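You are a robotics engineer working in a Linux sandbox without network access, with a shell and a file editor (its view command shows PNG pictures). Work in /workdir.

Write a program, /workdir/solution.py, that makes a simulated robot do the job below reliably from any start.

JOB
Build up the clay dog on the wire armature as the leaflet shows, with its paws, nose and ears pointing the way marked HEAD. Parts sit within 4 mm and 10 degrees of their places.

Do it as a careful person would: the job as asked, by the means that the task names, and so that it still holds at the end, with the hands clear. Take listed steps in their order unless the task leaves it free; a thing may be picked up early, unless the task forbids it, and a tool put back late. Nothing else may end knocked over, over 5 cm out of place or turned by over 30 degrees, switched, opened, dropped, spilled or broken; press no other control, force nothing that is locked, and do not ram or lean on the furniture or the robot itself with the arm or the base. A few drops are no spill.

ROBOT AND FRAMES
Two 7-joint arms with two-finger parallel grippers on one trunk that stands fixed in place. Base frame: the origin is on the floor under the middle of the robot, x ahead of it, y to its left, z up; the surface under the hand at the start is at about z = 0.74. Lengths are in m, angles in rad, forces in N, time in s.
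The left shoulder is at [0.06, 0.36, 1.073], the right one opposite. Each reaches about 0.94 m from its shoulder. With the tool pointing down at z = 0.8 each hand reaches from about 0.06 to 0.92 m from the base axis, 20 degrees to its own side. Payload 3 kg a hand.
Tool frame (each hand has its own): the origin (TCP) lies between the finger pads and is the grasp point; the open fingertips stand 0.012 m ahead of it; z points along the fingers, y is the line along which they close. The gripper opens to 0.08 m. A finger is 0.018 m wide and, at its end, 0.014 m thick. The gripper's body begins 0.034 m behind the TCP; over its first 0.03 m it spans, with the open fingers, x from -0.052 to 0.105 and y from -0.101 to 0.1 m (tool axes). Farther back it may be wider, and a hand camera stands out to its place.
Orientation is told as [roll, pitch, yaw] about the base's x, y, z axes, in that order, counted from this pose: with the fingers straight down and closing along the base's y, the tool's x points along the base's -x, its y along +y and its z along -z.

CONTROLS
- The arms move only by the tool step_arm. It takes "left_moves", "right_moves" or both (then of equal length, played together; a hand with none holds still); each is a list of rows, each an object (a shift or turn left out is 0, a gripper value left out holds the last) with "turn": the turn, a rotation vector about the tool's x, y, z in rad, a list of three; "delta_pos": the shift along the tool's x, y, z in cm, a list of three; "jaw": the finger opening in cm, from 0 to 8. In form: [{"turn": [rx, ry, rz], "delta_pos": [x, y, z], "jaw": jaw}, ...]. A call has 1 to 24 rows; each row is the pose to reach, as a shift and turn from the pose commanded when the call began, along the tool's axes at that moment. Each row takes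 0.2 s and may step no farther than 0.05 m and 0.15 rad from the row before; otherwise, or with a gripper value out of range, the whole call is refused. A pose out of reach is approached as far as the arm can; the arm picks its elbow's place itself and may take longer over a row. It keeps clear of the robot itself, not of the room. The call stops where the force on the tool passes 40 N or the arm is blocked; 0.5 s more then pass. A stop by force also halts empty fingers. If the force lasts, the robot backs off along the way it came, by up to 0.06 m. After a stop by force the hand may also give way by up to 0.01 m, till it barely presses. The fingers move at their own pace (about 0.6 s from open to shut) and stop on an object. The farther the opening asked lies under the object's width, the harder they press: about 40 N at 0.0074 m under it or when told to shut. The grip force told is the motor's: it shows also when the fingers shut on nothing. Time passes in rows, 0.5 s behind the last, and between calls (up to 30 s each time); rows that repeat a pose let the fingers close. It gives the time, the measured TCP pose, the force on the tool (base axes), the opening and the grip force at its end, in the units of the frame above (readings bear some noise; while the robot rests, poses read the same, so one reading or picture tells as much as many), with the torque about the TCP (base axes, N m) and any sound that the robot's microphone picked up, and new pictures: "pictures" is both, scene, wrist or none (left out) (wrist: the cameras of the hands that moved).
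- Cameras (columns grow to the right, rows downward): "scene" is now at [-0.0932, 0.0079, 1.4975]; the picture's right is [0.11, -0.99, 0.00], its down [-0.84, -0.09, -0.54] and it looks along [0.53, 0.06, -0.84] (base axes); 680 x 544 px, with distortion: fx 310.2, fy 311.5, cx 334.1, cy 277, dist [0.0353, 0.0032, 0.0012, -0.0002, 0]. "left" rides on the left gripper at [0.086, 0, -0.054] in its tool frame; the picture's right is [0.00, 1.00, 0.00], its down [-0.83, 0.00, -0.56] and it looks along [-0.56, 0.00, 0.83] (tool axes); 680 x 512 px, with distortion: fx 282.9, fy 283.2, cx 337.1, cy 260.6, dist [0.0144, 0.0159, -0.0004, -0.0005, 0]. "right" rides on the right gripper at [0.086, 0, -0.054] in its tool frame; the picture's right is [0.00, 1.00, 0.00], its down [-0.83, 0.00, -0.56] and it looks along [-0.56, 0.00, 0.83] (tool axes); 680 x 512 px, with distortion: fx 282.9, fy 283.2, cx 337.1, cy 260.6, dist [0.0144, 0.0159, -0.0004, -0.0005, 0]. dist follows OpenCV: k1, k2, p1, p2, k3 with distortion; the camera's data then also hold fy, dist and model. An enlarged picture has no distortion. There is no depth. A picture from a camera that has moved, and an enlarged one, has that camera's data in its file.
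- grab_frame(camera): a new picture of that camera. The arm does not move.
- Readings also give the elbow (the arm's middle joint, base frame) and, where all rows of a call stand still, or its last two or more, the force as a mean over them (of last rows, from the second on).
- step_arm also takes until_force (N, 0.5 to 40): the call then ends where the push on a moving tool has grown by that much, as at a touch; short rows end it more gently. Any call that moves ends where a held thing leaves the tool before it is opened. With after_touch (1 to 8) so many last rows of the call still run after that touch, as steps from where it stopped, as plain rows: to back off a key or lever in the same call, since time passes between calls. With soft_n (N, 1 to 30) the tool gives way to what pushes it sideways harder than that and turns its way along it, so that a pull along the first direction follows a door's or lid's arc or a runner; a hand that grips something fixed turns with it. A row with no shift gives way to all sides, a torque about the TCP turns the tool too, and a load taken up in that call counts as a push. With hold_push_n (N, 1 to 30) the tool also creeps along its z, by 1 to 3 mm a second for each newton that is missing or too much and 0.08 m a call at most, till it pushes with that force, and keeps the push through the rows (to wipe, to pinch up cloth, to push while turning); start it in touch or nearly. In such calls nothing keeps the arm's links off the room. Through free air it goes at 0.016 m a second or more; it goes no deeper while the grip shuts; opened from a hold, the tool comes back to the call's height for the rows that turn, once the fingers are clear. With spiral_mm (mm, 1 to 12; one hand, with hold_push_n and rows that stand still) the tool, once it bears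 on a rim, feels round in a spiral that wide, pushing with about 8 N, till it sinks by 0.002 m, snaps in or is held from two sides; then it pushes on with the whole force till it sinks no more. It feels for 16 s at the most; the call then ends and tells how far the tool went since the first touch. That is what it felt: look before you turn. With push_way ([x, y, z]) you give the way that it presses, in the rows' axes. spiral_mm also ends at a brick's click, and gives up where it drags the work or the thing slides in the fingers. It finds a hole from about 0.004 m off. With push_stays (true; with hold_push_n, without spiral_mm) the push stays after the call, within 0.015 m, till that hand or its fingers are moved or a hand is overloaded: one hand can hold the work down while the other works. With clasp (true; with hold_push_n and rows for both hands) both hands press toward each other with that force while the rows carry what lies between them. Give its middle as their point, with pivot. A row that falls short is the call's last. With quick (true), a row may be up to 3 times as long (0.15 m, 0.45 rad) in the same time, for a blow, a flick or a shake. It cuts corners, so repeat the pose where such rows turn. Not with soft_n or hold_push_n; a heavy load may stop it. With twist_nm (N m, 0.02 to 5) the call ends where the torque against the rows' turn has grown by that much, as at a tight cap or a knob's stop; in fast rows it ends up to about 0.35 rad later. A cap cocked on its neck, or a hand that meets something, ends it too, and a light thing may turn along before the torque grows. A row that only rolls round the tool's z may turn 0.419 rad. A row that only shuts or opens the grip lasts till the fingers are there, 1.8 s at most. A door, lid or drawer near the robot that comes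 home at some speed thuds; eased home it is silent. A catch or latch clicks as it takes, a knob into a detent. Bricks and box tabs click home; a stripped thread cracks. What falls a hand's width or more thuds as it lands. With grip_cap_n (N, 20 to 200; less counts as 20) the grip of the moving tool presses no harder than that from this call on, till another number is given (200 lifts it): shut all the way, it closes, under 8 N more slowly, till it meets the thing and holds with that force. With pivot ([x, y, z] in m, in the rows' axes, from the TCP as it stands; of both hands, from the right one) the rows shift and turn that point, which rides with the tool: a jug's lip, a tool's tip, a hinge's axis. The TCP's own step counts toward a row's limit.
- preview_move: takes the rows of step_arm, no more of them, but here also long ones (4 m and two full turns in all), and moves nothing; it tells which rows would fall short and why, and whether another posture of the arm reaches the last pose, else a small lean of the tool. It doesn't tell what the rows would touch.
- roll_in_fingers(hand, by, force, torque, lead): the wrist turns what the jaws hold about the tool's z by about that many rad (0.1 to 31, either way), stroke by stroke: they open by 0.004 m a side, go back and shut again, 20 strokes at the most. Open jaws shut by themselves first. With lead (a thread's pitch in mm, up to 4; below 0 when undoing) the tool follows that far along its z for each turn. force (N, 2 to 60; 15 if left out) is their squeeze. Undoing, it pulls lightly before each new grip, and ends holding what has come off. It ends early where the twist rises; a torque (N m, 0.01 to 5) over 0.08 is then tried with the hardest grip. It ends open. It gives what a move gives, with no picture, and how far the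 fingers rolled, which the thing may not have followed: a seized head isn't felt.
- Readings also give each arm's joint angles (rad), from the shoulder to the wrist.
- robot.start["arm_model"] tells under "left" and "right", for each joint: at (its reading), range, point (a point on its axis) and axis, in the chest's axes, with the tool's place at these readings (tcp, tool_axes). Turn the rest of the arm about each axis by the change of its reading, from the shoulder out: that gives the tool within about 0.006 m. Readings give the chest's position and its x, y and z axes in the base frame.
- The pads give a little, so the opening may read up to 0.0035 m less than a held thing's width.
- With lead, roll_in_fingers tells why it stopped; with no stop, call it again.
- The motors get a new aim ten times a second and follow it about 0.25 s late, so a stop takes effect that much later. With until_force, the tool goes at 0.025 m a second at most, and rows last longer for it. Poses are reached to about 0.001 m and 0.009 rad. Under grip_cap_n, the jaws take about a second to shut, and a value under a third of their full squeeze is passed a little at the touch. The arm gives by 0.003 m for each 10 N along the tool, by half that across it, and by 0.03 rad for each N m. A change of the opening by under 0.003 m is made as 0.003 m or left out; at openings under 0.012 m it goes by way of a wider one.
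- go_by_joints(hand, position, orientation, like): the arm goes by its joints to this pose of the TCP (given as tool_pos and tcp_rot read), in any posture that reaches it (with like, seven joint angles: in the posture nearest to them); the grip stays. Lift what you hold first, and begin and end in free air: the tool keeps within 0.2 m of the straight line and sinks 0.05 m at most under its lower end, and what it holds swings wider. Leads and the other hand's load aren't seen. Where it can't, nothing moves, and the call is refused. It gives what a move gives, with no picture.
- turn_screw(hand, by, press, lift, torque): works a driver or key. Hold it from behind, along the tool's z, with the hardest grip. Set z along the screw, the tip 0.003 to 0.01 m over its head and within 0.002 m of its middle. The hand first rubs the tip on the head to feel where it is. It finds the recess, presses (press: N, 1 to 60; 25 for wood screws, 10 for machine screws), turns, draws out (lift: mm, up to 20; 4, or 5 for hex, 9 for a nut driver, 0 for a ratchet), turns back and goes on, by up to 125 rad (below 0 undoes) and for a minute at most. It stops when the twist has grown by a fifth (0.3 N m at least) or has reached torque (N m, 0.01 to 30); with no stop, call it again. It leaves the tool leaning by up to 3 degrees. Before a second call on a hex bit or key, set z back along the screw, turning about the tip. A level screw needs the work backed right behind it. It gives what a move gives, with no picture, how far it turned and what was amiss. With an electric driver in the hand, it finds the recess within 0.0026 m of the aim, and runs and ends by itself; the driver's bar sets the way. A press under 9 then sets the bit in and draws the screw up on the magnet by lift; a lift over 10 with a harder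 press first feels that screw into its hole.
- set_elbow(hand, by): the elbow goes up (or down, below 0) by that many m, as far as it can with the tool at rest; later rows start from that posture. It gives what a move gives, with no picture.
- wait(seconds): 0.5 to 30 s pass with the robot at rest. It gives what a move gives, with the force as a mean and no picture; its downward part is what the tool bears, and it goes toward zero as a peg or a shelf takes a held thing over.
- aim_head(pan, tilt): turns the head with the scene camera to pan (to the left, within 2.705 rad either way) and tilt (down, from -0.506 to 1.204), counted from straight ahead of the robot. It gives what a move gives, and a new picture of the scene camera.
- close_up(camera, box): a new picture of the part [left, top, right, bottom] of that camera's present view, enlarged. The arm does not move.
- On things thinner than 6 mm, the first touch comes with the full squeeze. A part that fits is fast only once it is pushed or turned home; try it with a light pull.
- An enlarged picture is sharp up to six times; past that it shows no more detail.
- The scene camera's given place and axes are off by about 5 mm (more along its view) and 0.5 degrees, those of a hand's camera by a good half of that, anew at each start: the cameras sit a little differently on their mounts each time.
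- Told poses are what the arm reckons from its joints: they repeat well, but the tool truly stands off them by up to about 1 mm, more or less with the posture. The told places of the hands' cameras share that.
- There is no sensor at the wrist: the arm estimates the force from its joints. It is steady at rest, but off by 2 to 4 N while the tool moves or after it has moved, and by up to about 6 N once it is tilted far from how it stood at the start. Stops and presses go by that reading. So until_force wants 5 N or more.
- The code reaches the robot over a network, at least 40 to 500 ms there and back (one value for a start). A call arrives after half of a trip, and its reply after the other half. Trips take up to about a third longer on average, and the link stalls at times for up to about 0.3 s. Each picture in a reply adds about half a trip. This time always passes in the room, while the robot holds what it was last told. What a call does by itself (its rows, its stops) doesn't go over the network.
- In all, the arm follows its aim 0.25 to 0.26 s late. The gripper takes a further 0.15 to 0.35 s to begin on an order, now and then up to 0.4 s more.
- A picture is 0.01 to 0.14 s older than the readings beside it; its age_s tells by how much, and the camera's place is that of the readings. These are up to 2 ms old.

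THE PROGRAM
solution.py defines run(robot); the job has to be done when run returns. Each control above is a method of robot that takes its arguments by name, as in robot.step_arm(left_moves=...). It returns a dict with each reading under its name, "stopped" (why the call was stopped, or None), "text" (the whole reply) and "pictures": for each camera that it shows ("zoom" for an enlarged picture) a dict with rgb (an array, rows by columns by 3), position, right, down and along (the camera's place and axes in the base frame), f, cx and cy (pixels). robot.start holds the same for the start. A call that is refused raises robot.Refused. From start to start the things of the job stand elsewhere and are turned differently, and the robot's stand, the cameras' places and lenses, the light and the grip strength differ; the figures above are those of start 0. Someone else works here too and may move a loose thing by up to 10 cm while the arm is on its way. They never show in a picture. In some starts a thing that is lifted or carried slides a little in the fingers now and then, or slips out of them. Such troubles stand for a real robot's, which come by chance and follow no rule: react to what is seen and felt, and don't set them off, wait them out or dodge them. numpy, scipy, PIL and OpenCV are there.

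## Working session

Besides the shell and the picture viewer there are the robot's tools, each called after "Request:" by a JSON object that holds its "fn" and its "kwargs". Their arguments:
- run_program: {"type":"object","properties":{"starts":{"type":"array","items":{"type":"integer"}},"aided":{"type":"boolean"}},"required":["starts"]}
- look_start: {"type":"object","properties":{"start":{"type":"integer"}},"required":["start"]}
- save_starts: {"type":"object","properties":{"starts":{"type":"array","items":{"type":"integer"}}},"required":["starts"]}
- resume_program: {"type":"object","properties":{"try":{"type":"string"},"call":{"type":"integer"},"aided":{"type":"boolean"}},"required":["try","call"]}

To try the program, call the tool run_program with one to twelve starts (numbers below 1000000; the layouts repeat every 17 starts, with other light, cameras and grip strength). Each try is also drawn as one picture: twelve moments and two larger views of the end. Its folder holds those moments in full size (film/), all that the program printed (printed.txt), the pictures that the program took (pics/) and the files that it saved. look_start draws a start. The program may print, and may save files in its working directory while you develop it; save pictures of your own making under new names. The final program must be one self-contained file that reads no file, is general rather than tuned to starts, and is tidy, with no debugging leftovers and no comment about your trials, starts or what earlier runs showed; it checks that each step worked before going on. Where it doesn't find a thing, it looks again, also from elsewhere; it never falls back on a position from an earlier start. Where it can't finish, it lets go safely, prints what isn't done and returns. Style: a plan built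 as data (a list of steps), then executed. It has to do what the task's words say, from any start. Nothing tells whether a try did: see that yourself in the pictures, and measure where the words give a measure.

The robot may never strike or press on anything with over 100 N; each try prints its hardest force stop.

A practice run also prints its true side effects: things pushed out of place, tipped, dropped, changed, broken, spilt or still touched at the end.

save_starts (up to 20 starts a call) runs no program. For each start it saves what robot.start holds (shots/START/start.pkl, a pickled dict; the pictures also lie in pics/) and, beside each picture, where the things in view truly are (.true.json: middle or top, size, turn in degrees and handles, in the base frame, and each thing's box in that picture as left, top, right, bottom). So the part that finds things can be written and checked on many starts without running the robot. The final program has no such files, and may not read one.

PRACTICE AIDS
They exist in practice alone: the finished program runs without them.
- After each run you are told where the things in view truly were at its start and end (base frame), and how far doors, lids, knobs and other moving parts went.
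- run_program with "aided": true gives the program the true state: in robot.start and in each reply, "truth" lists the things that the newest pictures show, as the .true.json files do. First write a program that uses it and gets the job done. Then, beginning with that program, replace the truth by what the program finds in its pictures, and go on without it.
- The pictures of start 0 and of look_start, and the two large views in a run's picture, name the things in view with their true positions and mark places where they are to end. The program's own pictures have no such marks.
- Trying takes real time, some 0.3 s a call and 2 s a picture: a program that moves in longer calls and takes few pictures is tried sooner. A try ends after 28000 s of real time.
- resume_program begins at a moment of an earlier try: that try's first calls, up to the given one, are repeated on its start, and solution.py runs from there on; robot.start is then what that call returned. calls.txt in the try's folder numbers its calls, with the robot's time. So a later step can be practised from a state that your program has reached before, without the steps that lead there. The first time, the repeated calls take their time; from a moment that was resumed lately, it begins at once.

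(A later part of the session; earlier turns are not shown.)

```bash
cd /workdir; cat src/c_shape.py src/d_picture.py src/f_scene.py
```

```text
# ------------------------------------------------------------------------------------------ shapes

# The parts, each a stack of convex slices along an axis, with pegs (x, y, bottom, top, radius in mm,
# and sides). A row holds a slice's level and how far it reaches in 24 directions, in 0.1 mm.
MODELS = {}


def loft(levels, reach, axis="z"):
    """The corners of each slice, and the normals of the faces below, between and above the slices."""
    count = reach.shape[1]
    ways = circle(count)
    lines = np.linalg.inv(np.stack([ways, np.roll(ways, -1, 0)], 1))
    flat = (lines @ np.stack([reach, np.roll(reach, -1, 1)], -1)[..., None])[..., 0]
    corners = np.dstack([flat, np.tile(levels[:, None], count)])
    slopes = -np.diff(reach, axis=0) / np.diff(levels)[:, None]
    walls = unit(np.dstack([np.tile(ways, (len(slopes), 1, 1)), slopes]))
    normals = np.concatenate([np.tile(-UP, (1, count, 1)), walls, np.tile(UP, (1, count, 1))])
    order = [2, 0, 1] if axis == "x" else [0, 1, 2]
    return corners[..., order], normals[..., order]


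class Shape:
    """The mesh of a part, with points on its skin and its centre of mass."""

    def __init__(self, name):
        axis, pegs, table = MODELS[name]
        rows = np.array(table.split(), float).reshape(-1, 25) / 1e4
        lofts = [loft(rows[:, 0], rows[:, 1:], axis)]
        for x, y, bottom, top, radius, sides in pegs:
            reach = np.tile(radius + circle(sides) @ [x, y], (2, 1))
            lofts.append(loft(np.array([bottom, top]) / 1e3, reach / 1e3))
        self.name, self.bands = name, []
        edges, faces, quads, quad_normals, first = [], [], [], [], 0
        for corners, normals in lofts:
            index = first + np.arange(corners.size // 3).reshape(corners.shape[:2])
            first += index.size
            self.bands += [index[level:level + 2].ravel() for level in range(len(index) - 1)]
            edges += [np.dstack([index[:-1], index[1:]]), np.dstack([np.roll(index, 1, 1), index])]
            faces += [np.dstack([normals[1:-1], np.roll(normals[1:-1], -1, 1)]),
                      np.dstack([normals[:-1], normals[1:]])]
            rings = np.pad(corners, ((1, 1), (0, 0), (0, 0)), "edge")
            rings[[0, -1]] = rings[[0, -1]].mean(1, keepdims=True)
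            before = np.roll(rings, 1, 1)
            quads.append(np.stack([before[:-1], rings[:-1], rings[1:], before[1:]], 2).reshape(-1, 4, 3))
            quad_normals.append(normals.reshape(-1, 3))
        self.vertices = np.vstack([corners.reshape(-1, 3) for corners, _ in lofts])
        self.edges = np.vstack([pairs.reshape(-1, 2) for pairs in edges])
        self.faces = np.vstack([pairs.reshape(-1, 2, 3) for pairs in faces])
        quads = np.vstack(quads)
        u, v = grid(np.linspace(0, 1, 40), np.linspace(0, 1, 16)).reshape(-1, 2).T
        skin = (np.c_[(1 - u) * (1 - v), u * (1 - v), u * v, (1 - u) * v] @ quads).reshape(-1, 3)
        kept = thinned(skin, 0.0015)
        self.skin, self.normals = skin[kept], np.vstack(quad_normals)[kept // len(u)]
        triangles = np.vstack([quads[:, :3], quads[:, [0, 2, 3]]])
        volumes = np.linalg.det(triangles) / 6
        self.volume, self.centre = volumes.sum(), volumes @ triangles.sum(1) / 4 / volumes.sum()
        self.radius = np.linalg.norm(self.vertices - self.centre, axis=1).max()
        self.hull = self.vertices[ConvexHull(self.vertices).vertices] - self.centre
        ways = grid(*[np.arange(-15, 16, dtype=np.float32)] * 3)
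        self.tips = self.hull[np.stack([(sheet @ self.hull.T).argmax(-1) for sheet in ways])]

    def farthest(self, ways):
        """The points that lie farthest out in these directions, counted from the centre."""
        index = (15 * ways + 15.5).astype(np.int8)
        return self.tips[index[..., 0], index[..., 1], index[..., 2]]

    @cached_property
    def rests(self):
        """The rotations in which the part rests on a table, each with the tilt that makes it fall."""
        ups = np.vstack([-ConvexHull(self.hull).equations[:, :3], sphere(1500)])
        heights = -(ups @ self.hull.T).min(1)
        lower = [(ups[heights < height - 1e-5] @ up).max(initial=0) for up, height in zip(ups, heights)]
        firmness = np.arccos(np.minimum(lower, 1)) / 2
        firm = np.flatnonzero(firmness > 0.11)
        return [(righting(ups[index]), firmness[index]) for index in firm[thinned(ups[firm] + 0.1, 0.2)]]

    def resting(self, rotation, spot):
        """The pose with that rotation in which the part lies on the spot."""
        return pose(rotation, spot - (self.hull @ rotation[2]).min() * UP - rotation @ self.centre)

    def outline(self, picture, frame, spacing=0.0012):
        """Points along the outline in a picture: their places, their pixels and the outward normals."""
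        sight = apply(inverse(frame), picture.eye) - self.vertices[self.edges[:, 0]]
        sides = (self.faces @ sight[..., None])[..., 0]
        rim = np.flatnonzero(sides.prod(1) < 0)
        corners, depth = picture.project(apply(frame, self.vertices))
        scale = picture.focal / depth.mean()
        runs = corners[self.edges[rim, 1]] - corners[self.edges[rim, 0]]
        lengths = np.r_[0, np.cumsum(np.linalg.norm(runs, axis=1))] / scale
        spots = np.arange(spacing / 2, lengths[-1], spacing)
        which, share = np.divmod(np.interp(spots, lengths, np.arange(len(lengths))), 1)
        edge, runs = rim[which.astype(int)], unit(runs[which.astype(int)])
        start, end = self.vertices[self.edges[edge].T]
        points = apply(frame, start + share[:, None] * (end - start))
        pixels, normals = picture.project(points)[0], runs[:, ::-1] * [1, -1]
        outward = unit((np.abs(sides[edge, ::-1, None]) * self.faces[edge]).sum(1)) @ frame[:3, :3].T
        normals *= np.sign(((picture.project(points + 1e-4 * outward)[0] - pixels) * normals).sum(1))[:, None]
        zoom = 1 / (0.00025 * scale)
        origin = corners.min(0) - 6 / zoom
        canvas = np.zeros(((corners.max(0) - origin) * zoom + 7).astype(int)[::-1], np.uint8)
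        self.draw(canvas, (corners - origin) * zoom)
        column, row = np.round((pixels - origin) * zoom + 2 * normals).astype(int).T
        outer = canvas[row, column] == 0
        return points[outer], pixels[outer], normals[outer]

    def draw(self, canvas, corners):
        corners = np.round(np.clip(corners, -1e4, 1e4) * 16).astype(np.int32)
        for band in self.bands:
            cv2.fillConvexPoly(canvas, cv2.convexHull(corners[band]), 1, shift=4)


class Part:
    """A clay part and where it is."""

    def __init__(self, shape, frame, match=1.0):
        self.shape, self.frame, self.match = shape, frame, match
        self.centre, self.skin = apply(frame, shape.centre), apply(frame, shape.skin)


# ---------------------------------------------------------------------------------------- pictures

class Camera:
    """A hand camera: its lens, the error of its mount and the colour in which it shows the table."""

    def __init__(self, shot):
        self.focal, self.centre = shot["f"], np.array([shot["cx"], shot["cy"]])
        self.size = np.array(shot["rgb"].shape[1::-1])
        self.mount = np.zeros(6)
        self.table_colour = self.redness = None

    def box(self, target, radius, fingers):
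        """The part of the view around a ball that is given in the tool frame."""
        local = (target - CAMERA_AT) @ CAMERA_AXES
        middle = self.centre + self.focal * local[:2] / local[2]
        room = np.array([self.size[0], self.size[1] if fingers else self.centre[1] + 0.24 * self.focal])
        half = np.clip(radius * self.focal * np.linalg.norm(local) / local[2] ** 2, 43, room[1] / 2)
        span = np.minimum(2 * half * self.size / self.size[1], room)
        corner = np.clip(middle - span / 2, 0, room - span)
        return [int(value) for value in (*corner, *(corner + span))]

    def learn_colour(self, pictures):
        pixels = np.vstack([cv2.blur(picture.rgb, (5, 5))[::8, ::8].reshape(-1, 3) for picture in pictures])
        green = pixels[:, 1] / (pixels[:, 0] + 1.0 * pixels[:, 2] + 5)
        self.table_colour = np.median(pixels[green > np.percentile(green, 75)], 0)
        self.redness = float(self.table_colour[0] / self.table_colour[2])


class Picture:
    """An enlarged picture. "screen" is the pose and opening of a hand that may hide things in it."""

    def __init__(self, shot, camera, screen=None):
        self.rgb, self.camera, self.screen = shot["rgb"], camera, screen
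        axes = np.stack([shot["right"], shot["down"], shot["along"]], 1)
        self.told = pose(turn(turn_vector(axes)), shot["position"])
        self.focal, self.centre = shot["f"], np.array([shot["cx"], shot["cy"]]) - 0.5
        self.size = np.array(self.rgb.shape[1::-1])
        self.holder, self.blind = np.eye(4), np.zeros(self.rgb.shape[:2], bool)
        self.place()

    def place(self, shift=np.zeros(3)):
        mount = self.camera.mount
        self.frame = pose(position=shift) @ self.told @ pose(turn(mount[:3]), mount[3:])
        self.eye, self.shift = self.frame[:3, 3], shift

    @cached_property
    def clay(self):
        """Above zero on clay, brass and wood, below it on all else. Red is guessed where it is burnt out."""
        red, green, blue = cv2.split(self.rgb.astype(np.float32))
        table = self.camera.table_colour
        guess = green * np.float32(1.55 * table[0] / table[1]) + 70 * (green > 245)
        red = np.where(red > 245, np.maximum(red, guess), red).astype(np.float32)
        return cv2.GaussianBlur(red - 1.8 * self.camera.redness * blue, (0, 0), 0.8).round().astype(np.int16)

    @cached_property
    def ground(self):
        """1 on the table, 2 on a mat, else 0."""
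        red, green, blue = cv2.split(cv2.blur(self.rgb, (5, 5)) / np.float32(self.camera.table_colour))
        grey = (red + blue) / (2 * green + 0.01)
        mat = (grey < 1.3) & (blue > 0.93 * red) & (green < 1.7)
        return np.where(grey < 1.12, 1, 2 * mat).astype(np.uint8) * (green > 0.25)

    @cached_property
    def gap(self):
        """The distance in pixels to the rim of what may be clay, below zero within it."""
        mask = ((self.clay > 2) | self.blind).astype(np.uint8)
        outside, inside = (cv2.distanceTransform(side, cv2.DIST_L2, 3) for side in (1 - mask, mask))
        return (outside - inside).clip(-1000, 1000).astype(np.float16)

    def silhouette(self, points):
        """The pixels that a convex thing with these points covers."""
        (pixels, depth), mask = self.project(points), np.zeros(self.blind.shape, np.uint8)
        if (depth > 0.03).sum() > 2:
            cv2.fillConvexPoly(mask, cv2.convexHull(pixels[depth > 0.03].astype(np.int32)), 1)
        return mask > 0

    def project(self, points):
        local = (points - self.eye) @ self.frame[:3, :3]
        depth = np.maximum(local[..., 2], 0.01)
        return self.centre + self.focal * local[..., :2] / depth[..., None], depth

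    def shows(self, pixels, border=4):
        return ((pixels > border) & (pixels < self.size - 1 - border)).all(-1)

    def sample(self, image, pixels):
        pixels = pixels.astype(np.float32)
        return cv2.remap(image, pixels[..., 0], pixels[..., 1], cv2.INTER_LINEAR, None, cv2.BORDER_REPLICATE)

    def nearest(self, image, pixels):
        index = np.clip(pixels + 0.5, 0, self.size - 1).astype(np.int32)
        return image[index[..., 1], index[..., 0]]

    def sight_planes(self, pixels, normals):
        """Normals, in the camera's axes, of the planes of sight through lines in the picture."""
        return unit(np.c_[normals, -(normals * (pixels - self.centre)).sum(1) / self.focal])


# ------------------------------------------------------------------------------------------- scene

class Relief:
    """A map of heights in cells of 1 mm."""

    def __init__(self, heights):
        self.heights, self.wider = heights, {}

    @classmethod
    def level(cls, height):
        return cls(np.full(np.round(1000 * (AREA[1] - AREA[0])).astype(int), height, np.float32))

    def cells(self, points):
        index = (1000 * (points[..., :2] - AREA[0]) + 0.5).astype(np.int32)
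        return index[..., 0].clip(0, len(self.heights) - 1), index[..., 1].clip(0, self.heights.shape[1] - 1)

    def at(self, points):
        return self.heights[self.cells(points)]

    def plus(self, *clouds):
        heights = self.heights.copy()
        for points in clouds:
            np.maximum.at(heights, self.cells(points), points[:, 2].astype(np.float32))
        return Relief(heights)

    def fill(self, corners, height):
        cv2.fillConvexPoly(self.heights, cv2.convexHull(np.stack(self.cells(corners)[::-1], 1)), height)

    def widened(self, margin):
        if margin not in self.wider:
            steps = np.arange(-int(1000 * margin), int(1000 * margin) + 1)
            disc = np.linalg.norm(grid(steps, steps), axis=2) <= 1000 * margin
            self.wider[margin] = Relief(cv2.dilate(self.heights, disc.astype(np.uint8)))
        return self.wider[margin]

    def hides(self, target, eye):
        """Whether something stands between the eye and the surroundings of the target."""
        ray = target + np.outer(np.arange(0.045, 0.4, 0.004), unit(eye - target))
        return (self.at(ray) > ray[:, 2]).sum() > 2

    def touches(self, centres, radii):
        """For each set of balls, whether one of them reaches down into the relief."""
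        spots = centres[:, :, None] + radii[:, None, None] * sphere(300)[140:]
        return (self.widened(0.006).at(spots) > spots[..., 2]).any((1, 2))


def armature_blocks(margin=0.0):
    """Points on the bottom and top of each wire and of each piece of the post."""
    blocks = [(foot, 0.0013, 0.0013, 0, WIRE_TOP) for foot in WIRES] + [(POST, *block) for block in POST_BLOCKS]
    return [foot + grid(np.linspace(-1, 1, 20) * (x + margin), np.linspace(-1, 1, 20) * (y + margin),
                        [bottom - margin, top + margin]).reshape(-1, 3) for foot, x, y, bottom, top in blocks]


def prism(corners, top):
    return np.array([[*corner, height] for corner in corners for height in np.linspace(TABLE, top, 9)])


class Scene:
    """What is known of the table: the fixed things, the loose parts and the parts already built in."""

    def __init__(self, pictures, armature, shapes):
        self.armature, self.shapes = armature, shapes
        self.loose, self.built, self.strays, self.screens = [], [], np.zeros((0, 3)), []
        self.ground = Relief.level(TABLE)
        cells = grid(*map(np.arange, *AREA, [0.003] * 2), [TABLE + 0.006])[:, :, 0]

        def patches(test, share):
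            labels, count = ndimage.label(ndimage.binary_opening(share_of_views(pictures, cells, test) > share,
                                                                 np.ones((5, 5))))
            return [cells[labels == label][:, :2].astype(np.float32) for label in range(1, count + 1)]
        self.edge = cv2.convexHull(max(patches(lambda picture: picture.ground > 0, 0.7), key=len))
        for patch in patches(lambda picture: picture.ground == 2, 0.5):
            middle, size, angle = cv2.minAreaRect(patch)
            if min(size) > 0.06 and self.room(middle) > 0:
                corners = cv2.boxPoints((middle, (size[0] + 0.005, size[1] + 0.005), angle))
                self.ground.fill(corners, MAT_TOP)
                self.screens += [prism(side, MAT_TOP) for side in zip(corners, np.roll(corners, 1, 0))]
        self.ground.fill(apply(armature, BOARD), BOARD_TOP)
        for patch in patches(lambda picture: picture.ground == 0, 0.8):
            patch = patch[[max(self.room(spot), self.room(spot - [0.2, 0])) > 0.012 for spot in patch]]
            spots = np.c_[patch, np.full(len(patch), TABLE)]
            if len(patch) > 150 and share_of_views(pictures, spots, lambda picture: picture.clay > 2).mean() < 0.5:
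                self.ground.fill(patch, TALLEST)
                self.screens.append(prism(cv2.convexHull(patch)[:, 0], TALLEST))

    def room(self, spot):
        """How far a spot lies within the table's edge."""
        return cv2.pointPolygonTest(self.edge, (float(spot[0]), float(spot[1])), True)

    def relief(self, without=None):
        """The heights of everything, with one loose part left out."""
        skins = [part.skin for part in self.loose + self.built if part is not without]
        return self.ground.plus(self.strays, apply(self.armature, np.vstack(armature_blocks())), *skins)

    def free_spots(self, place, count=4):
        """Level spots within easy reach where the part from a place could be set down, the roomiest first."""
        heights = place.relief.widened(0.003).heights[::5, ::5]
        cells = np.dstack([AREA[0] + 0.005 * grid(*map(np.arange, heights.shape)), heights])
        level = ndimage.distance_transform_edt(ndimage.morphological_gradient(heights, 3) < 0.001) * 0.005
        clear = ndimage.distance_transform_edt(heights < MAT_TOP + 0.012) * 0.005
        aside = (np.abs(cells[..., :2] - [0.46, 0]) - [0.1, 0.3]).clip(0).sum(2)
        merit = np.minimum(clear, 0.13) - 0.3 * aside - 0.02 * (heights > TABLE + 0.005)
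        usable = (level > place.shape.radius + 0.01) & (heights < MAT_TOP + 0.001) & (aside < 0.25)
        spots = []
        for spot in cells[usable][np.argsort(-merit[usable])]:
            if self.room(spot) > 0.08 and all(np.linalg.norm(spot - other) > 0.12 for other in spots):
                spots.append(spot)
                if len(spots) == count:
                    break
        return spots

    def mark_blind(self, picture, target=None):
        """Marks in a picture what the fixed things and the dog may hide, of all or of a target."""
        blocks = [apply(self.armature, block) for block in armature_blocks(0.002)]
        for points in self.screens + blocks + [part.skin for part in self.built]:
            if target is None or (points.mean(0) - target)[:2] @ unit((picture.eye - target)[:2]) > 0.008:
                picture.blind |= picture.silhouette(points)
        picture.blind &= picture.ground != 1

    def carve(self, pictures, low, high):
        """The small cubes off the board, between two corners, that look like clay in all the pictures."""
        cells = grid(*map(np.arange, low, high, [0.003] * 2), [0]).reshape(-1, 3)
        cells[:, 2] = self.ground.widened(0.003).at(cells)
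        cells = cells[cells[:, 2] < BOARD_TOP - 0.001].astype(np.float32)
        found = []
        for height in np.arange(TABLE + 0.003, TABLE + 0.095, 0.003):
            cubes = cells[cells[:, 2] < height - 0.002] * [1, 1, 0] + height * UP
            free, clay = np.zeros((2, len(cubes)), int)
            for picture in pictures:
                pixels, depth = picture.project(cubes)
                shown = picture.shows(pixels)
                free += shown & (picture.nearest(picture.gap, pixels) * depth > 0.001 * picture.focal)
                clay += shown & (picture.nearest(picture.clay, pixels) > 2)
                cubes, free, clay = cubes[free < 2], free[free < 2], clay[free < 2]
            found.append(cubes[clay >= 3 + 5 * free])
        return np.vstack(found)

    def unexplained(self, pictures, cubes):
        """The cubes that look like clay where neither a known part nor the board or the table's rim shows."""
        cubes = cubes[[self.room(cube) > 0.008 for cube in cubes]]
        board, votes = prism(apply(self.armature, BOARD)[:, :2], BOARD_TOP), np.zeros(len(cubes))
        for picture in pictures:
            known = (picture.blind | picture.silhouette(board)).astype(np.uint8)
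            for part in self.loose:
                part.shape.draw(known, picture.project(apply(part.frame, part.shape.vertices))[0])
            pixels, depth = picture.project(cubes)
            apart = picture.nearest(cv2.distanceTransform(1 - known, cv2.DIST_L2, 3), pixels) * depth / picture.focal
            votes += picture.shows(pixels) & (picture.nearest(picture.clay, pixels) > 2) & (apart > 0.002)
        return cubes[votes >= 2]

    def survey(self, pictures, low, high):
        """Finds anew the loose parts between two corners, and the pins and whatever else is there."""
        def within(points):
            return ((points[..., :2] > low) & (points[..., :2] < high)).all(-1)
        for picture in pictures:
            self.mark_blind(picture)
        cubes = self.carve(pictures, low - 0.03, high + 0.03)
        self.loose = [part for part in self.loose if not within(part.centre)]
        for part in self.loose:
            cubes = apart_from(part, cubes)
        pending, rest = lumps(cubes), np.zeros((0, 3))
        while pending:
            lump = pending.pop()
            part = recognise(lump, pictures, self.shapes.values(), self.ground) if within(lump).any() else None
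            if part is None or len(apart_from(part, lump)) > 0.95 * len(lump):
                rest = np.vstack([rest, lump[within(lump)]])
            else:
                self.loose.append(part)
                pending += lumps(apart_from(part, lump))
        self.strays = np.vstack([self.strays[~within(self.strays)], self.unexplained(pictures, rest) + 0.001 * UP])
```

```bash
cd /workdir; cat src/e_fit.py src/e_armature.py; cat dev/wrap.py dev/rp.py; ls runs | tail -30
```

```text
# ------------------------------------------------------------------------------------ finding parts

def in_sight(picture, points, pixels):
    visible = picture.shows(pixels, 6) & ~picture.nearest(picture.blind, pixels)
    return visible & ~hidden(points, picture.eye, *picture.screen) if picture.screen else visible


def is_there(part, picture):
    """Whether nearly all that should be in sight of a part looks like clay."""
    points = apply(part.frame, part.shape.skin - 0.002 * part.shape.normals)
    pixels = picture.project(points)[0]
    clay = picture.nearest(picture.clay, pixels[in_sight(picture, points, pixels)])
    return (clay < 0).sum() < 0.15 * len(clay) + 20


def outline_edges(shape, picture, frame, reach, on_clay):
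    """The outline points for which an edge is found, the planes of sight through those edges, and
    the counts of points in sight and of points where there is plainly no clay.

    An edge is where the clay's colour ends or, with on_clay, any step in colour."""
    points, pixels, normals = shape.outline(picture, frame)
    visible = in_sight(picture, points, pixels)
    if not visible.any():
        return np.zeros((0, 3)), np.zeros((0, 3)), 0, 0
    points, pixels, normals = points[visible], pixels[visible], normals[visible]
    scale = picture.focal / picture.project(points)[1].mean()
    steps = np.arange(-int(reach * scale) - 6, int(reach * scale) + 7)
    spots, along = pixels[:, None] + steps[:, None] * normals[:, None], normals[:, None, ::-1] * [1.2, -1.2]
    colours = sum(picture.sample(picture.rgb, spots + side * along) / 3 for side in (-1, 0, 1))
    slopes = ndimage.gaussian_filter1d(colours, 1.4, axis=1, order=1)[:, 4:-4]
    clay = picture.sample(picture.clay, spots)
    drops = slopes @ [-1, 0, 1.2 * picture.camera.redness] * (clay[:, 8:] < 0.3 * clay[:, :-8])
    if on_clay:
        drops = np.maximum(drops, 0.4 * np.linalg.norm(slopes, axis=2))
    column, strength = peaks(drops * (clay[:, :-8] > 2) * np.exp(-(steps[4:-4] / steps[-1]) ** 2))
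    edges = pixels + (column + steps[4])[:, None] * normals
    planes = picture.sight_planes(edges, normals) @ picture.frame[:3, :3].T
    empty = picture.nearest(picture.clay, pixels - 0.0012 * scale * normals) < 0
    return points[strength > 1.5], planes[strength > 1.5], len(points), empty.sum()


def fit_part(shape, pictures, frame, reaches=(0.005, 0.003, 0.002, 0.001, 0.001),
             spread=(0.3, 0.3, 0.3, 0.01, 0.01, 0.01), on_clay=False):
    """Fits a part's outline to the pictures. The frame is given in the pictures' holder.

    The state holds the part's turn and shift, a shift of all pictures and one of each picture."""
    spread = np.r_[spread, [0.0007] * 3, [0.0004] * 3 * len(pictures)]
    state, centred = np.zeros(len(spread)), frame @ pose(position=shape.centre)
    back = pose(position=-shape.centre)
    for reach in reaches:
        hessian, gradient, agreeing, count = np.diag(spread ** -2.0), state / spread ** 2, 0, 0
        for index, picture in enumerate(pictures):
            own = slice(9 + 3 * index, 12 + 3 * index)
            holder = pose(position=-state[6:9] - state[own]) @ picture.holder
            middle = holder @ centred @ pose(turn(state[:3]), state[3:6])
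            points, planes, seen, empty = outline_edges(shape, picture, middle @ back, reach, on_clay)
            errors, local = ((points - picture.eye) * planes).sum(1), planes @ middle[:3, :3]
            rates = np.zeros((len(errors), len(state)))
            rates[:, :9] = np.c_[np.cross(apply(inverse(middle), points), local), local, -planes]
            rates[:, own] = -planes
            weighted = rates.T / (1 + (3 * errors / reach) ** 2) / 0.0005 ** 2
            hessian, gradient = hessian + weighted @ rates, gradient + weighted @ errors
            agreeing, count = agreeing + np.exp(-(errors / 0.0006) ** 2).sum() - empty, count + seen
        state -= np.linalg.solve(hessian, gradient)
    return Part(shape, centred @ pose(turn(state[:3]), state[3:6]) @ back, agreeing / max(count, 20))


def best_fit(shape, pictures, frames, **options):
    return max((fit_part(shape, pictures, frame, **options) for frame in frames), key=lambda part: part.match)


def spun(shape, frame):
    """A pose turned to all sides about the part's own axis, for some parts look much alike from two sides."""
    about = pose(position=shape.centre)
    return frame @ about @ pose(turn_z(np.arange(8) * np.pi / 4)) @ inverse(about)


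def rough_fits(shape, pictures, seed, ground):
    """Tries a part in all orientations at a spot. Gives the best few poses, each with its misfit."""
    rotations = (turn_z(np.arange(14) * np.pi / 7)[:, None] @ righting(sphere(56))).reshape(-1, 3, 3)
    centres = np.tile(seed, (len(rotations), 1))
    centres[:, 2] = ground.at(seed) - (shape.farthest(-rotations[:, 2]) * rotations[:, 2]).sum(1)
    ways = np.vstack([circle(12) @ righting(unit(picture.eye - seed))[:2] for picture in pictures])
    for softness, keep in [(0.01, 784), (0.006, 150), (0.004, 60), (0.002, 40), (0.0015, 25), (0.001, 25)]:
        arms = shape.farthest(ways @ rotations) @ np.swapaxes(rotations, 1, 2)
        errors = []
        for picture, points in zip(pictures, np.split(centres[:, None] + arms, len(pictures), 1)):
            pixels, depth = picture.project(points)
            errors.append(picture.nearest(picture.gap, pixels) * depth / picture.focal)
        errors = np.hstack(errors)
        misfit = (np.minimum(np.abs(errors), 2 * softness) + np.clip(errors, 0, 4 * softness)).mean(1)
        kept = np.argsort(misfit)[:keep]
        rates = np.dstack([np.cross(arms[kept], ways), np.tile(ways, (len(kept), 1, 1))])
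        weighted = np.swapaxes(rates, 1, 2) / (1 + (errors[kept, None] / softness) ** 2)
        damping = np.diag([3e-4] * 3 + [1] * 3)
        change = -np.linalg.solve(weighted @ rates + damping, weighted @ errors[kept, :, None])[..., 0]
        rotations, centres = turn(change[:, :3]) @ rotations[kept], centres[kept] + change[:, 3:]
    fits = []
    for rotation, centre, value in zip(rotations, centres, misfit[kept]):
        if all(np.sum(rotation * frame[:3, :3]) < 2.8 for _, _, frame in fits):
            fits.append((value, shape, pose(rotation, centre - rotation @ shape.centre)))
    return fits[:5]


def best_views(pictures, points, count=7):
    """The pictures that show the points best, from directions far apart."""
    middle, chosen = points.mean(0), []
    options = [(picture, unit(picture.eye - middle)) for picture in pictures
               if picture.shows(picture.project(points)[0]).mean() > 0.97
               and picture.nearest(picture.blind, picture.project(points)[0]).mean() < 0.3]
    while options and len(chosen) < count:
        merits = [picture.focal / picture.project(middle)[1]
                  * min([np.linalg.norm(way - other) for _, other in chosen] + [0.7]) for picture, way in options]
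        chosen.append(options.pop(int(np.argmax(merits))))
    return [picture for picture, _ in chosen]


def recognise(lump, pictures, shapes, ground):
    """The part that best explains a lump of cubes, or a piece of it; None if no part does."""
    volume, views, best = len(lump) * 0.003 ** 3, best_views(pictures, lump), None
    shapes = [shape for shape in shapes if shape.volume < 1.1 * volume]
    if len(views) < 2 or not shapes:
        return None
    pieces = [lump[np.linalg.norm(lump - spot, axis=1) < 0.03].mean(0) for spot in lump[thinned(lump, 0.03)]]
    for seeds in ([lump.mean(0)], np.array(pieces)[thinned(np.array(pieces) * [1, 1, 0], 0.015)]):
        fits = [fit for seed in seeds for shape in shapes for fit in rough_fits(shape, views, seed, ground)]
        for misfit, shape, frame in sorted(fits, key=lambda fit: fit[0])[:6]:
            part = fit_part(shape, views, frame)
            if best is None or part.match > best.match:
                best = part
        if best.match > 0.55:
            break
    return best if best.match > 0.4 else None


def lumps(cubes):
    """Groups of cubes that touch, the largest last."""
    if not len(cubes):
        return []
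    index = tuple(np.round((cubes - cubes.min(0)) / 0.003).astype(int).T)
    filled = np.zeros(np.max(index, 1) + 1, bool)
    filled[index] = True
    labels = ndimage.label(filled)[0][index]
    return sorted((cubes[labels == label] for label in np.unique(labels)), key=len)


def apart_from(part, cubes):
    """The cubes that are neither in a part nor close beside, over or under it."""
    return cubes[cKDTree(part.skin[:, :2]).query(cubes[:, :2], distance_upper_bound=0.005)[0] > 0.005]


# ---------------------------------------------------------------------------------------- armature

def peaks(scores):
    """For each row the place of its top, to a fraction of a column, and its height (0: at an end)."""
    rows, top = np.arange(len(scores)), np.clip(scores.argmax(1), 1, scores.shape[1] - 2)
    before, height, after = scores[rows, top - 1], scores[rows, top], scores[rows, top + 1]
    shift = np.clip(0.5 * (before - after) / np.minimum(before - 2 * height + after, -1e-6), -1, 1)
    return top + shift, height * (height >= np.maximum(before, after))


def share_of_views(pictures, points, test):
    """For each point the share of the pictures showing it in which test(picture) holds there."""
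    passed, shown = np.zeros((2,) + points.shape[:-1])
    for picture in pictures:
        pixels = picture.project(points)[0]
        visible = picture.shows(pixels)
        shown += visible
        passed += visible & picture.nearest(test(picture), pixels)
    return passed / np.maximum(shown, 2)


def find_board(pictures):
    """The rough pose of the board, or None."""
    cells = grid(*map(np.arange, *AREA, [0.004] * 2), [BOARD_TOP])[:, :, 0]
    wood = share_of_views(pictures, cells, lambda picture: picture.clay > 2)
    best, board = 0.45, None
    for angle in np.radians(np.arange(0, 180, 3)):
        beyond = (np.abs(grid(*[np.arange(-42, 43) * 0.004] * 2) @ turn_z(angle)[:2, :2]) - BOARD[0, :2]).max(2)
        inside, around = beyond < 0, (beyond > 0) & (beyond < 0.015)
        score = cv2.filter2D(wood, -1, inside / inside.sum() - 0.5 * around / around.sum())
        if score.max() > best:
            best, board = score.max(), pose(turn_z(angle), cells[np.unravel_index(score.argmax(), score.shape)])
    return board


def armature_lines(picture, frame, reach, with_wires):
    """Points on the board's far edges and on the wires, with the planes of sight where they are seen."""
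    offsets = np.arange(-reach - 0.003, reach + 0.0031, 0.0002)
    eye, found = apply(inverse(frame), picture.eye), [np.zeros((0, 6))]
    lines = [(end, start, False) for start, end in zip(BOARD, np.roll(BOARD, -1, 0))
             if np.cross(end - start, eye - start)[2] > 0]
    lines += [(foot, foot + WIRE_TOP * UP, True) for foot in WIRES if with_wires]
    for start, end, is_wire in lines:
        points = np.linspace(start, end, 36)[1:-1]
        pixels, depth = picture.project(apply(frame, points))
        normals = unit(np.gradient(pixels, axis=0))[:, ::-1] * [1, -1]
        steps = normals * (picture.focal / depth)[:, None]
        spots = pixels[:, None] + offsets[:, None] * steps[:, None]
        usable = picture.shows(spots).all(1)
        if not usable.any():
            continue
        if is_wire:
            light = ndimage.gaussian_filter1d(picture.sample(picture.rgb, spots).max(2) + 0.0, 2.5)
            beside = np.minimum(light[:, :-30], light[:, 30:])
            scores = ndimage.uniform_filter1d((beside - light[:, 15:-15]) / (beside + 10), 11)
            for other, width in [(foot, 0.006) for foot in WIRES if (foot != start).any()] + [(POST, 0.018)]:
                usable &= np.abs((points - eye) @ unit(np.cross(other - eye, UP))) > width
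        else:
            scores = -ndimage.gaussian_filter1d(picture.sample(picture.rgb, spots)[..., 0] / 6, 3, order=1)[:, 15:-15]
        column, strength = peaks(scores)
        seen = pixels + (0.0002 * column - reach)[:, None] * steps
        found.append(np.hstack([points, picture.sight_planes(seen, normals)])[usable & (strength > 0.3)])
    return np.hsplit(np.vstack(found), 2)


def fit_armature(pictures, frame, reaches=(0.012, 0.007, 0.004, 0.002, 0.002)):
    """Fits the armature's pose and the cameras' mounts. Gives the pose and the count of points that agree."""
    cameras = list(dict.fromkeys(picture.camera for picture in pictures))
    state = np.concatenate([np.zeros(3)] + [camera.mount for camera in cameras] + [np.zeros(3)] * len(pictures))
    spread = np.r_[[1] * 3, np.tile(np.repeat([0.005, 0.003], 3), len(cameras)), [0.0005] * 3 * len(pictures)]
    mounts, shifts = state[3:3 + 6 * len(cameras)].reshape(-1, 6), state[3 + 6 * len(cameras):].reshape(-1, 3)
    for reach in reaches:
        lines = [armature_lines(picture, frame, reach, reach < 0.005) for picture in pictures]
        for softness in (reach / 2, reach / 5, reach / 8):
            hessian, gradient, agreeing = np.diag(spread ** -2.0), state / spread ** 2, 0
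            for index, (picture, (points, planes)) in enumerate(zip(pictures, lines)):
                points, normals = apply(frame, points), planes @ picture.frame[:3, :3].T
                local = apply(inverse(picture.frame), points)
                errors, rates = (local * planes).sum(1), np.zeros((len(points), len(state)))
                mount, shift = 3 + 6 * cameras.index(picture.camera), 3 + mounts.size + 3 * index
                rates[:, :3] = np.c_[normals[:, :2], np.cross(points - frame[:3, 3], normals)[:, 2]]
                rates[:, mount:mount + 6] = -np.c_[np.cross(local, planes), planes]
                rates[:, shift:shift + 3] = -normals
                weighted = rates.T / (1 + (errors / softness) ** 2) / 0.0004 ** 2
                hessian, gradient = hessian + weighted @ rates, gradient + weighted @ errors
                agreeing += (np.abs(errors) < 0.0005).sum()
            state -= np.linalg.solve(hessian, gradient)
            frame = pose(turn_z(state[2]) @ frame[:3, :3], frame[:3, 3] + [*state[:2], 0])
            state[:3] = 0
            for picture, shift in zip(pictures, shifts):
                picture.camera.mount = mounts[cameras.index(picture.camera)].copy()
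                picture.place(shift)
    return frame, agreeing


def find_armature(pictures):
    """The armature's pose, or None. The hind wires stand farther from the middle than the front ones."""
    board = find_board(pictures)
    if board is None:
        return None
    board = fit_armature(pictures, board, (0.012, 0.007))[0]
    ways = [board, board @ pose(turn_z(np.pi))]
    wires = [sum((armature_lines(picture, way, 0.003, True)[0][:, 2] > 0).sum() for picture in pictures)
             for way in ways]
    return fit_armature(pictures, ways[int(np.argmax(wires))], (0.004, 0.002, 0.002))[0]
"""dev only: runs dog.py with logging, recording and state snapshots"""
import sys,os,time,pickle,copy,traceback,resource,importlib
os.environ['OMP_NUM_THREADS']=os.environ['OPENBLAS_NUM_THREADS']='1'
import dog
from dog import *
cv2.setNumThreads(1)
np.set_printoptions(precision=1,suppress=True,linewidth=200)
def slim(r):
    r=dict(r); r['pictures']={k:{a:b for a,b in p.items() if a!='rgb'} for k,p in (r.get('pictures') or {}).items()}; return r
class Rec:
    def __init__(s,rb):
        s.rb=rb; s.start=rb.start; s.Refused=rb.Refused; s.f=open('rec.pkl','wb'); s.n=0; s.t=0; s.put(('start',{},slim(rb.start)))
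    def put(s,x): pickle.dump(x,s.f); s.f.flush()
    def __getattr__(s,name):
        def call(**kw):
            s.n+=1
            try: r=getattr(s.rb,name)(**kw)
            except s.rb.Refused as e: s.put((name,kw,str(e))); dog.note('  refused',name,str(e)[:100]); raise
            s.t=r.get('time_s',s.t); s.put((name,kw,slim(r)))
            if r.get('stopped') or 'thud' in r['text']: dog.note('  STOP',name,str(r.get('stopped'))[:110],'THUD' if 'thud' in r['text'] else '')
            return r
        return call
def desc(m):
    out=''
    for pl in (m.start,m.goal):
        R=pl.frame[:3,:3]@m.grip[:3,:3]; c,o,d=pl.judge(m.grip[:3,:3],m.grip[None,:3,3],np.array([m.width]),pl.drop)[:,0]
        out+=' | (%.3f %.3f) up%3.0f tilt%+3.0f roll%+3.0f az%4.0f c%.1f drop%.0f'%(*pl.frame[:2,3],np.degrees(np.arccos(pl.frame[2,2].clip(-1,1))),np.degrees(np.arctan2(R[2,0],-R[2,2])),np.degrees(np.arcsin(R[2,1])),np.degrees(np.arctan2(-R[0,1],R[1,1])),c,d*1e3)
    return '%.1f %s w%.0f'%(m.cost,m.hand[0],m.width*1e3)+out
def freeze(B):
    S=B.scene; f=lambda L:[(p.shape.name,p.frame,p.match) for p in L]
    d={k:v for k,v in S.__dict__.items() if k not in('shapes','loose','built','ground')}
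    return dict(d=d,loose=f(S.loose),built=f(S.built),cams=copy.deepcopy(B.body.cameras),arms=B.body.arms,offsets=dict(B.offsets),shunned=list(B.shunned))
def thaw(z,ground,B=None,shapes={}):
    if not shapes: shapes.update({n:Shape(n) for n in MODELS})
    if B is None: B=Builder.__new__(Builder); B.body=Body.__new__(Body)
    B.shapes=shapes; S=Scene.__new__(Scene); S.__dict__.update(z['d']); S.shapes=shapes; S.ground=Relief(ground)
    S.loose,S.built=[[Part(shapes[n],F,m) for n,F,m in z[k]] for k in('loose','built')]
    B.scene=S; B.body.cameras=z['cams']; B.body.arms=z['arms']; [setattr(a,'side',SIDE[h]) for h,a in z['arms'].items()]; B.offsets=z['offsets']; B.shunned=z['shunned']; return B
def read(name):
    L=[]
    with open(name,'rb') as f:
        while True:
            try: L.append(pickle.load(f))
            except Exception: return L
def state(run,call):
    L=[z for z in read(run+'/states.pkl') if z[0]<=call]; return L[-1],np.load(run+'/ground.npz')['g']
def main(robot,resume=None,until=None):
    r=Rec(robot); log=open('log.txt','w'); t0=time.time()
    def note(*a):
        print('%d %.0fs c%.0f'%(r.n,r.t,time.process_time()),*[desc(x) if isinstance(x,Move) else x for x in a],file=log,flush=True)
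    dog.note=note
    import builtins
    def pr(*a): note('PRINT',*a); builtins.print(r.n,*a)
    dog.print=pr
    sf=open('states.pkl','wb'); att=Builder.attempt
    def attempt(B,step):
        if not os.path.exists('ground.npz'): np.savez_compressed('ground.npz',g=B.scene.ground.heights); note('armature',six(pose(turn_z(np.pi/2)),B.scene.armature),{h:v*1e3 for h,v in B.offsets.items()},len(B.scene.loose))
        pickle.dump((r.n,step.part,freeze(B)),sf); sf.flush()
        if step.part==until: raise Unfinished('dev stop')
        note('ATTEMPT',step.part); att(B,step)
    Builder.attempt=attempt
    if resume:
        (n,part,z),g=state(*resume)
        def init(B,rb):
            B.body=Body.__new__(Body); B.body.robot=rb; B.body.reading=rb.wait(seconds=.5); B.body.parked=set(); thaw(z,g,B)
        Builder.__init__=init; Builder.map_table=lambda B:None
        k=[s.part for s in PLAN].index(part); build=Builder.build
        Builder.build=lambda B,step:build(B,step) if PLAN.index(step)>=k else None
    try: dog.run(r)
    except Exception: note(traceback.format_exc()); print(traceback.format_exc()[-900:])
    print('calls',r.n,'sim %.0f cpu %.0f real %.0f rss %d'%(r.t,time.process_time(),time.time()-t0,resource.getrusage(0).ru_maxrss/1e3))

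def relief_image(S,centre=None,half=.2,zoom=2):
    H=S.relief().widened(.001).heights
    im=cv2.applyColorMap((np.sqrt((H-.739)/.36).clip(0,1)*255).astype(np.uint8),cv2.COLORMAP_TURBO)
    cv2.polylines(im,[((S.edge[:,0]-AREA[0])*1000)[:,::-1].astype(np.int32)],True,(255,255,255),1)
    im[S.ground.cells(S.strays)]=255
    if centre is not None:
        im=np.pad(im,((300,300),(300,300),(0,0))); i,j=((np.array(centre)[:2]-AREA[0])*1000+300).astype(int); h=int(half*1000); im=im[i-h:i+h,j-h:j+h]
    return cv2.resize(im[::-1,::-1],None,fx=zoom,fy=zoom,interpolation=cv2.INTER_NEAREST if zoom>=1 else cv2.INTER_AREA)
"""replay helpers"""
from i1 import *
class Run:
    def __init__(s,run):
        s.dir=run if '/' in run else sorted(glob.glob('/workdir/runs/*_start'+run))[-1]; s.L,s.F=run_pics(s.dir)
    def at(s,call):
        (c,name,z),g=wrap.state(s.dir,call); B=wrap.thaw(z,g); s.B=B; s.cams=z['cams']; s.n=c; s.step=[p for p in PLAN if p.part==name][0]
        def look(targets,radius,count,relief=None,**o):
            k=sum(len(B.body.viewpoints(t,count,relief,**o)) for t in targets); idx=[i for i in s.F if i>s.n][:k]; s.n=idx[-1]; s.last=[s.pic(i) for i in idx]; s.idx=idx; return s.last
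        B.body.look=look; return B
    def pic(s,i): return picture(s.L,s.F,i,s.cams)
    def truth(s,i,name):
        return [t for t in s.L[i][2].get('truth') or [] if t['name']=='clay '+name]
    def tool(s,i,h):
        b=Body.__new__(Body); b.reading=s.L[i][2]; return b.tool(h)
def sheet(P,parts=(),name='a',cols=3,w=440,blind=False):
    ims=[]
    for p in P:
        im=p.rgb.copy()
        if blind: im[p.blind]=im[p.blind]*.6+[0,0,100]
        for q in parts:
            try:
                for u in q.shape.outline(p,p.holder@q.frame,.002)[1]: cv2.circle(im,tuple(u.round().astype(int)),1,(0,255,255),-1)
            except Exception: pass
        ims.append(cv2.resize(im,(w,w*3//4),interpolation=cv2.INTER_AREA))
    ims+=[ims[0]*0]*(-len(ims)%cols); cv2.imwrite(f'/workdir/v/{name}.png',np.vstack([np.hstack(ims[i:i+cols]) for i in range(0,len(ims),cols)])[...,::-1])
def show(S,name=None): print([(p.shape.name,(p.centre*1e3).round().astype(int).tolist(),round(float(p.match),2)) for p in S.loose if name in(None,p.shape.name)])
004_start0
005_start6
006_start6
008_start2
008_start6
009_start1
009_start23
009_start40
009_start6
010_start1
010_start23
010_start40
011_start40
012_start10
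012_start40
013_start102
013_start105
013_start107
013_start110
013_start112
013_start113
013_start116
014_start108
014_start112
015_start119
015_start122
015_start124
015_start127
015_start130
015_start131
```

```bash
cd /workdir/dev; cat g2.py g3.py p6.py p1.py p5.py; ls /tmp/*.pkl
```

```text
from rp import *
out=[]
for d in sys.argv[2:]:
    R=Run(d); lines=open(R.dir+'/log.txt').read().split('\n'); cur=None
    for l in lines:
        if ' move ' in l: cur=dict(run=d,call=int(l.split()[0]),line=l,M=None,lost=False,grip=None); name=re.search(r'move (.*?) (seat|stage) \S+ (.)',l); cur['name']=name[1]; h='left' if name[3]=='l' else 'right'
        elif ' grasp ' in l and cur and cur['grip'] is None:
            n=int(l.split()[0]); m=re.search(r'grasp (\S+) (\S+)',l); cur['w']=float(m[1]); cur['dw']=float(m[2])-float(m[1])
            B=R.at(cur['call']-1); T=pose(position=B.offsets[h])@R.tool(n,h)
            try:
                idx=[i for i in R.F if R.n<i<=cur['call']]; P=[R.pic(i) for i in idx[-36:]]
                B.scene.survey(P,T[:2,3]-.06,T[:2,3]+.06); p=min([p for p in B.scene.loose if p.shape.name==cur['name']],key=lambda p:np.linalg.norm(p.centre-T[:3,3]))
                p=best_fit(p.shape,best_views(P,p.skin),spun(p.shape,p.frame)); cur['grip']=inverse(p.frame)@T; cur['frame']=p.frame; out.append(cur)
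            except Exception as e: print(d,n,repr(e)); cur=None
        elif ' measure ' in l and cur and cur['M'] is None: cur['M']=eval(l[l.index('['):l.index(']')+1])
        elif 'STOP' in l and 'left the tool' in l and cur: cur['lost']=True
    pickle.dump(out,open(sys.argv[1],'wb'))
from rp import *
SH={n:Shape(n) for n in MODELS}
G=pickle.load(open('/tmp/ga.pkl','rb'))+pickle.load(open('/tmp/gb.pkl','rb'))
def W(P,dx,dz):
    on=(abs(P[:,0]-dx)<.009)&(abs(P[:,2]-dz-.002)<.01); return np.ptp(P[on,1]) if on.any() else 0
rows=[]
for g in G:
    sh=SH[g['name']]; P=apply(inverse(g['grip']),sh.skin); N=sh.normals@g['grip'][:3,:3]; w=W(P,0,0)
    wd=[max(w-W(P,*(d*c)) for c in circle(8))/2/d for d in (.003,.006)]
    on=(abs(P[:,0])<.009)&(abs(P[:,2]-.002)<.01); ns=[];rot=0;sp=[];pa=0
    for side in (1,-1):
        o=on&(side*N[:,1]>-.1); k=np.exp(side*P[o,1]/.0005); k/=k.sum(); ns.append(k@N[o][:,[0,2]]); xz=P[o][:,[0,2]]; sp.append(k@xz); pa+=np.sqrt(k@((xz-sp[-1])**2).sum(1))/2
        rot=rot+.0005*np.log(k@np.exp(side*.15*xz@circle(8).T/.0005))
    rot=(-rot).max()/w/.15+.075; ns=np.array(ns)
    lever=np.linalg.norm(apply(inverse(g['grip']),sh.centre)[[0,2]]-np.mean(sp,0)); M=g['M']
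    rows.append((wd[0]+wd[1]+rot,'%s %4d %-13s w%2.0f dw%+5.1f wedge %.2f %.2f rot %.2f skew %.2f nmax %.2f nnet %.2f patch %.1f tq%.1f %s %s'%(g['run'],g['call'],g['name'],g['w'],g['dw'],*wd,rot,np.linalg.norm(sp[0]-sp[1])/w,np.linalg.norm(ns,axis=1).max(),np.linalg.norm(ns.mean(0)),pa*1e3,lever*sh.volume*1.2e6,'%2.0fdeg %.1fmm'%(np.linalg.norm(M[:3]),np.linalg.norm(M[3:])) if M else '-','LOST'*g['lost'])))
rows.sort()
for i,(k,r) in enumerate(rows):
    if i>78 or i%8==0 or 'LOST' in r or re.search(r'( [5-9]|\d\d)deg',r): print(i,r)
from p5 import *
for name in sys.argv[1:]:
  B=load(112); step=upto(B,name); S=B.scene; arms=B.body.arms; S.loose=[]
  sh=S.shapes[name]; T=[Anywhere(sh,R,min(.02*f,.012)) for R,f in sh.rests]; print(name); e=(step.peg_top-step.seats[0][2])/1e3
  seats=B.seats(step); G=[Place(sh,s,S.relief().plus(*[apply(o,sh.skin) for o in seats if o is not s]),(),min(.02,e/3),e) for s in seats]
  for (R,f),a in zip(sh.rests,T):
    if f>.16: print('rest %-22s %.2f'%(R[2].round(2).tolist(),f),' '.join((lambda m:'%4.1f'%m.cost if m else '   -')(find_move(arms,a,b,24)) for b in [t for t,r in zip(T,sh.rests) if r[1]>.16]+G))
from off import *
def desc(m):
    out=''
    for pl in (m.start,m.goal):
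        R=pl.frame[:3,:3]@m.grip[:3,:3]; c,o,d=pl.judge(m.grip[:3,:3],m.grip[None,:3,3],np.array([m.width]),pl.drop)[:,0]
        out+=' | (%.2f %.2f) up%3.0f tilt%+3.0f roll%+3.0f az%4.0f c%.1f drop%.0f'%(*pl.frame[:2,3],np.degrees(np.arccos(pl.frame[2,2].clip(-1,1))),np.degrees(np.arctan2(R[2,0],-R[2,2])),np.degrees(np.arcsin(R[2,1])),np.degrees(np.arctan2(-R[0,1],R[1,1])),c,d*1e3)
    return '%.1f %s w%.0f'%(m.cost,m.hand[0],m.width*1e3)+out
if __name__=='__main__':
  for n in sys.argv[1:]:
    S,st=pickle.load(open(f'/tmp/scene{n}.pkl','rb')); print(n)
    B=Builder.__new__(Builder); B.scene=S; B.shapes=S.shapes; B.shunned=[]; B.body=type('b',(),dict(arms={h:Arm(st,h) for h in SIDE}))
    for step in PLAN:
      seats=B.seats(step); entry=(step.peg_top-step.seats[0][2])/1e3
      for k in range(8):
        t=time.process_time()
        try: m=B.choose(step,[p for p in S.loose if p.shape.name==step.part])
        except Trouble as e: print(' !!',e,time.process_time()-t); break
        seated=m.goal.entry>0; t=time.process_time()-t
        if not seated or m.cost>7 or t>12 or k>len(step.seats)-1: print(' %-13s %s %4.1fs'%(m.goal.shape.name,'seat ' if seated else 'STAGE',t),desc(m),flush=True)
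        S.loose=[p for p in S.loose if p.frame is not m.start.frame]; (S.built if seated else S.loose).append(Part(m.goal.shape,m.goal.frame))
        if not B.seats(step): break
    print(' cpu',time.process_time())
from off import *
from p2 import why
import p1,wrap
def load(n):
    S,st=pickle.load(open(f'/tmp/scene{n}.pkl','rb'))
    B=Builder.__new__(Builder); B.scene=S; B.shapes=S.shapes; B.shunned=[]; B.body=type('b',(),dict(arms={h:Arm(st,h) for h in SIDE})); return B
def upto(B,name):
    S=B.scene
    for step in PLAN:
        if step.part==name: return step
        for s in B.seats(step): S.built.append(Part(S.shapes[step.part],s))
        S.loose=[p for p in S.loose if p.shape.name!=step.part]
if __name__=='__main__':
    B=load(107); step=upto(B,'thigh'); S=B.scene
    p=[p for p in S.loose if p.shape.name=='thigh' and p.centre[0]>.7][0]
    a=Place(p.shape,p.frame,S.relief(p)); print(a.covered())
    for R,f in p.shape.rests:
        print('rest',R[2].round(2),round(f,2)); why(B,a,Anywhere(p.shape,R),8)
/tmp/col.pkl
/tmp/ga.pkl
/tmp/gb.pkl
/tmp/scene102.pkl
/tmp/scene105.pkl
/tmp/scene107.pkl
/tmp/scene110.pkl
/tmp/scene112.pkl
/tmp/scene113.pkl
/tmp/scene116.pkl
```

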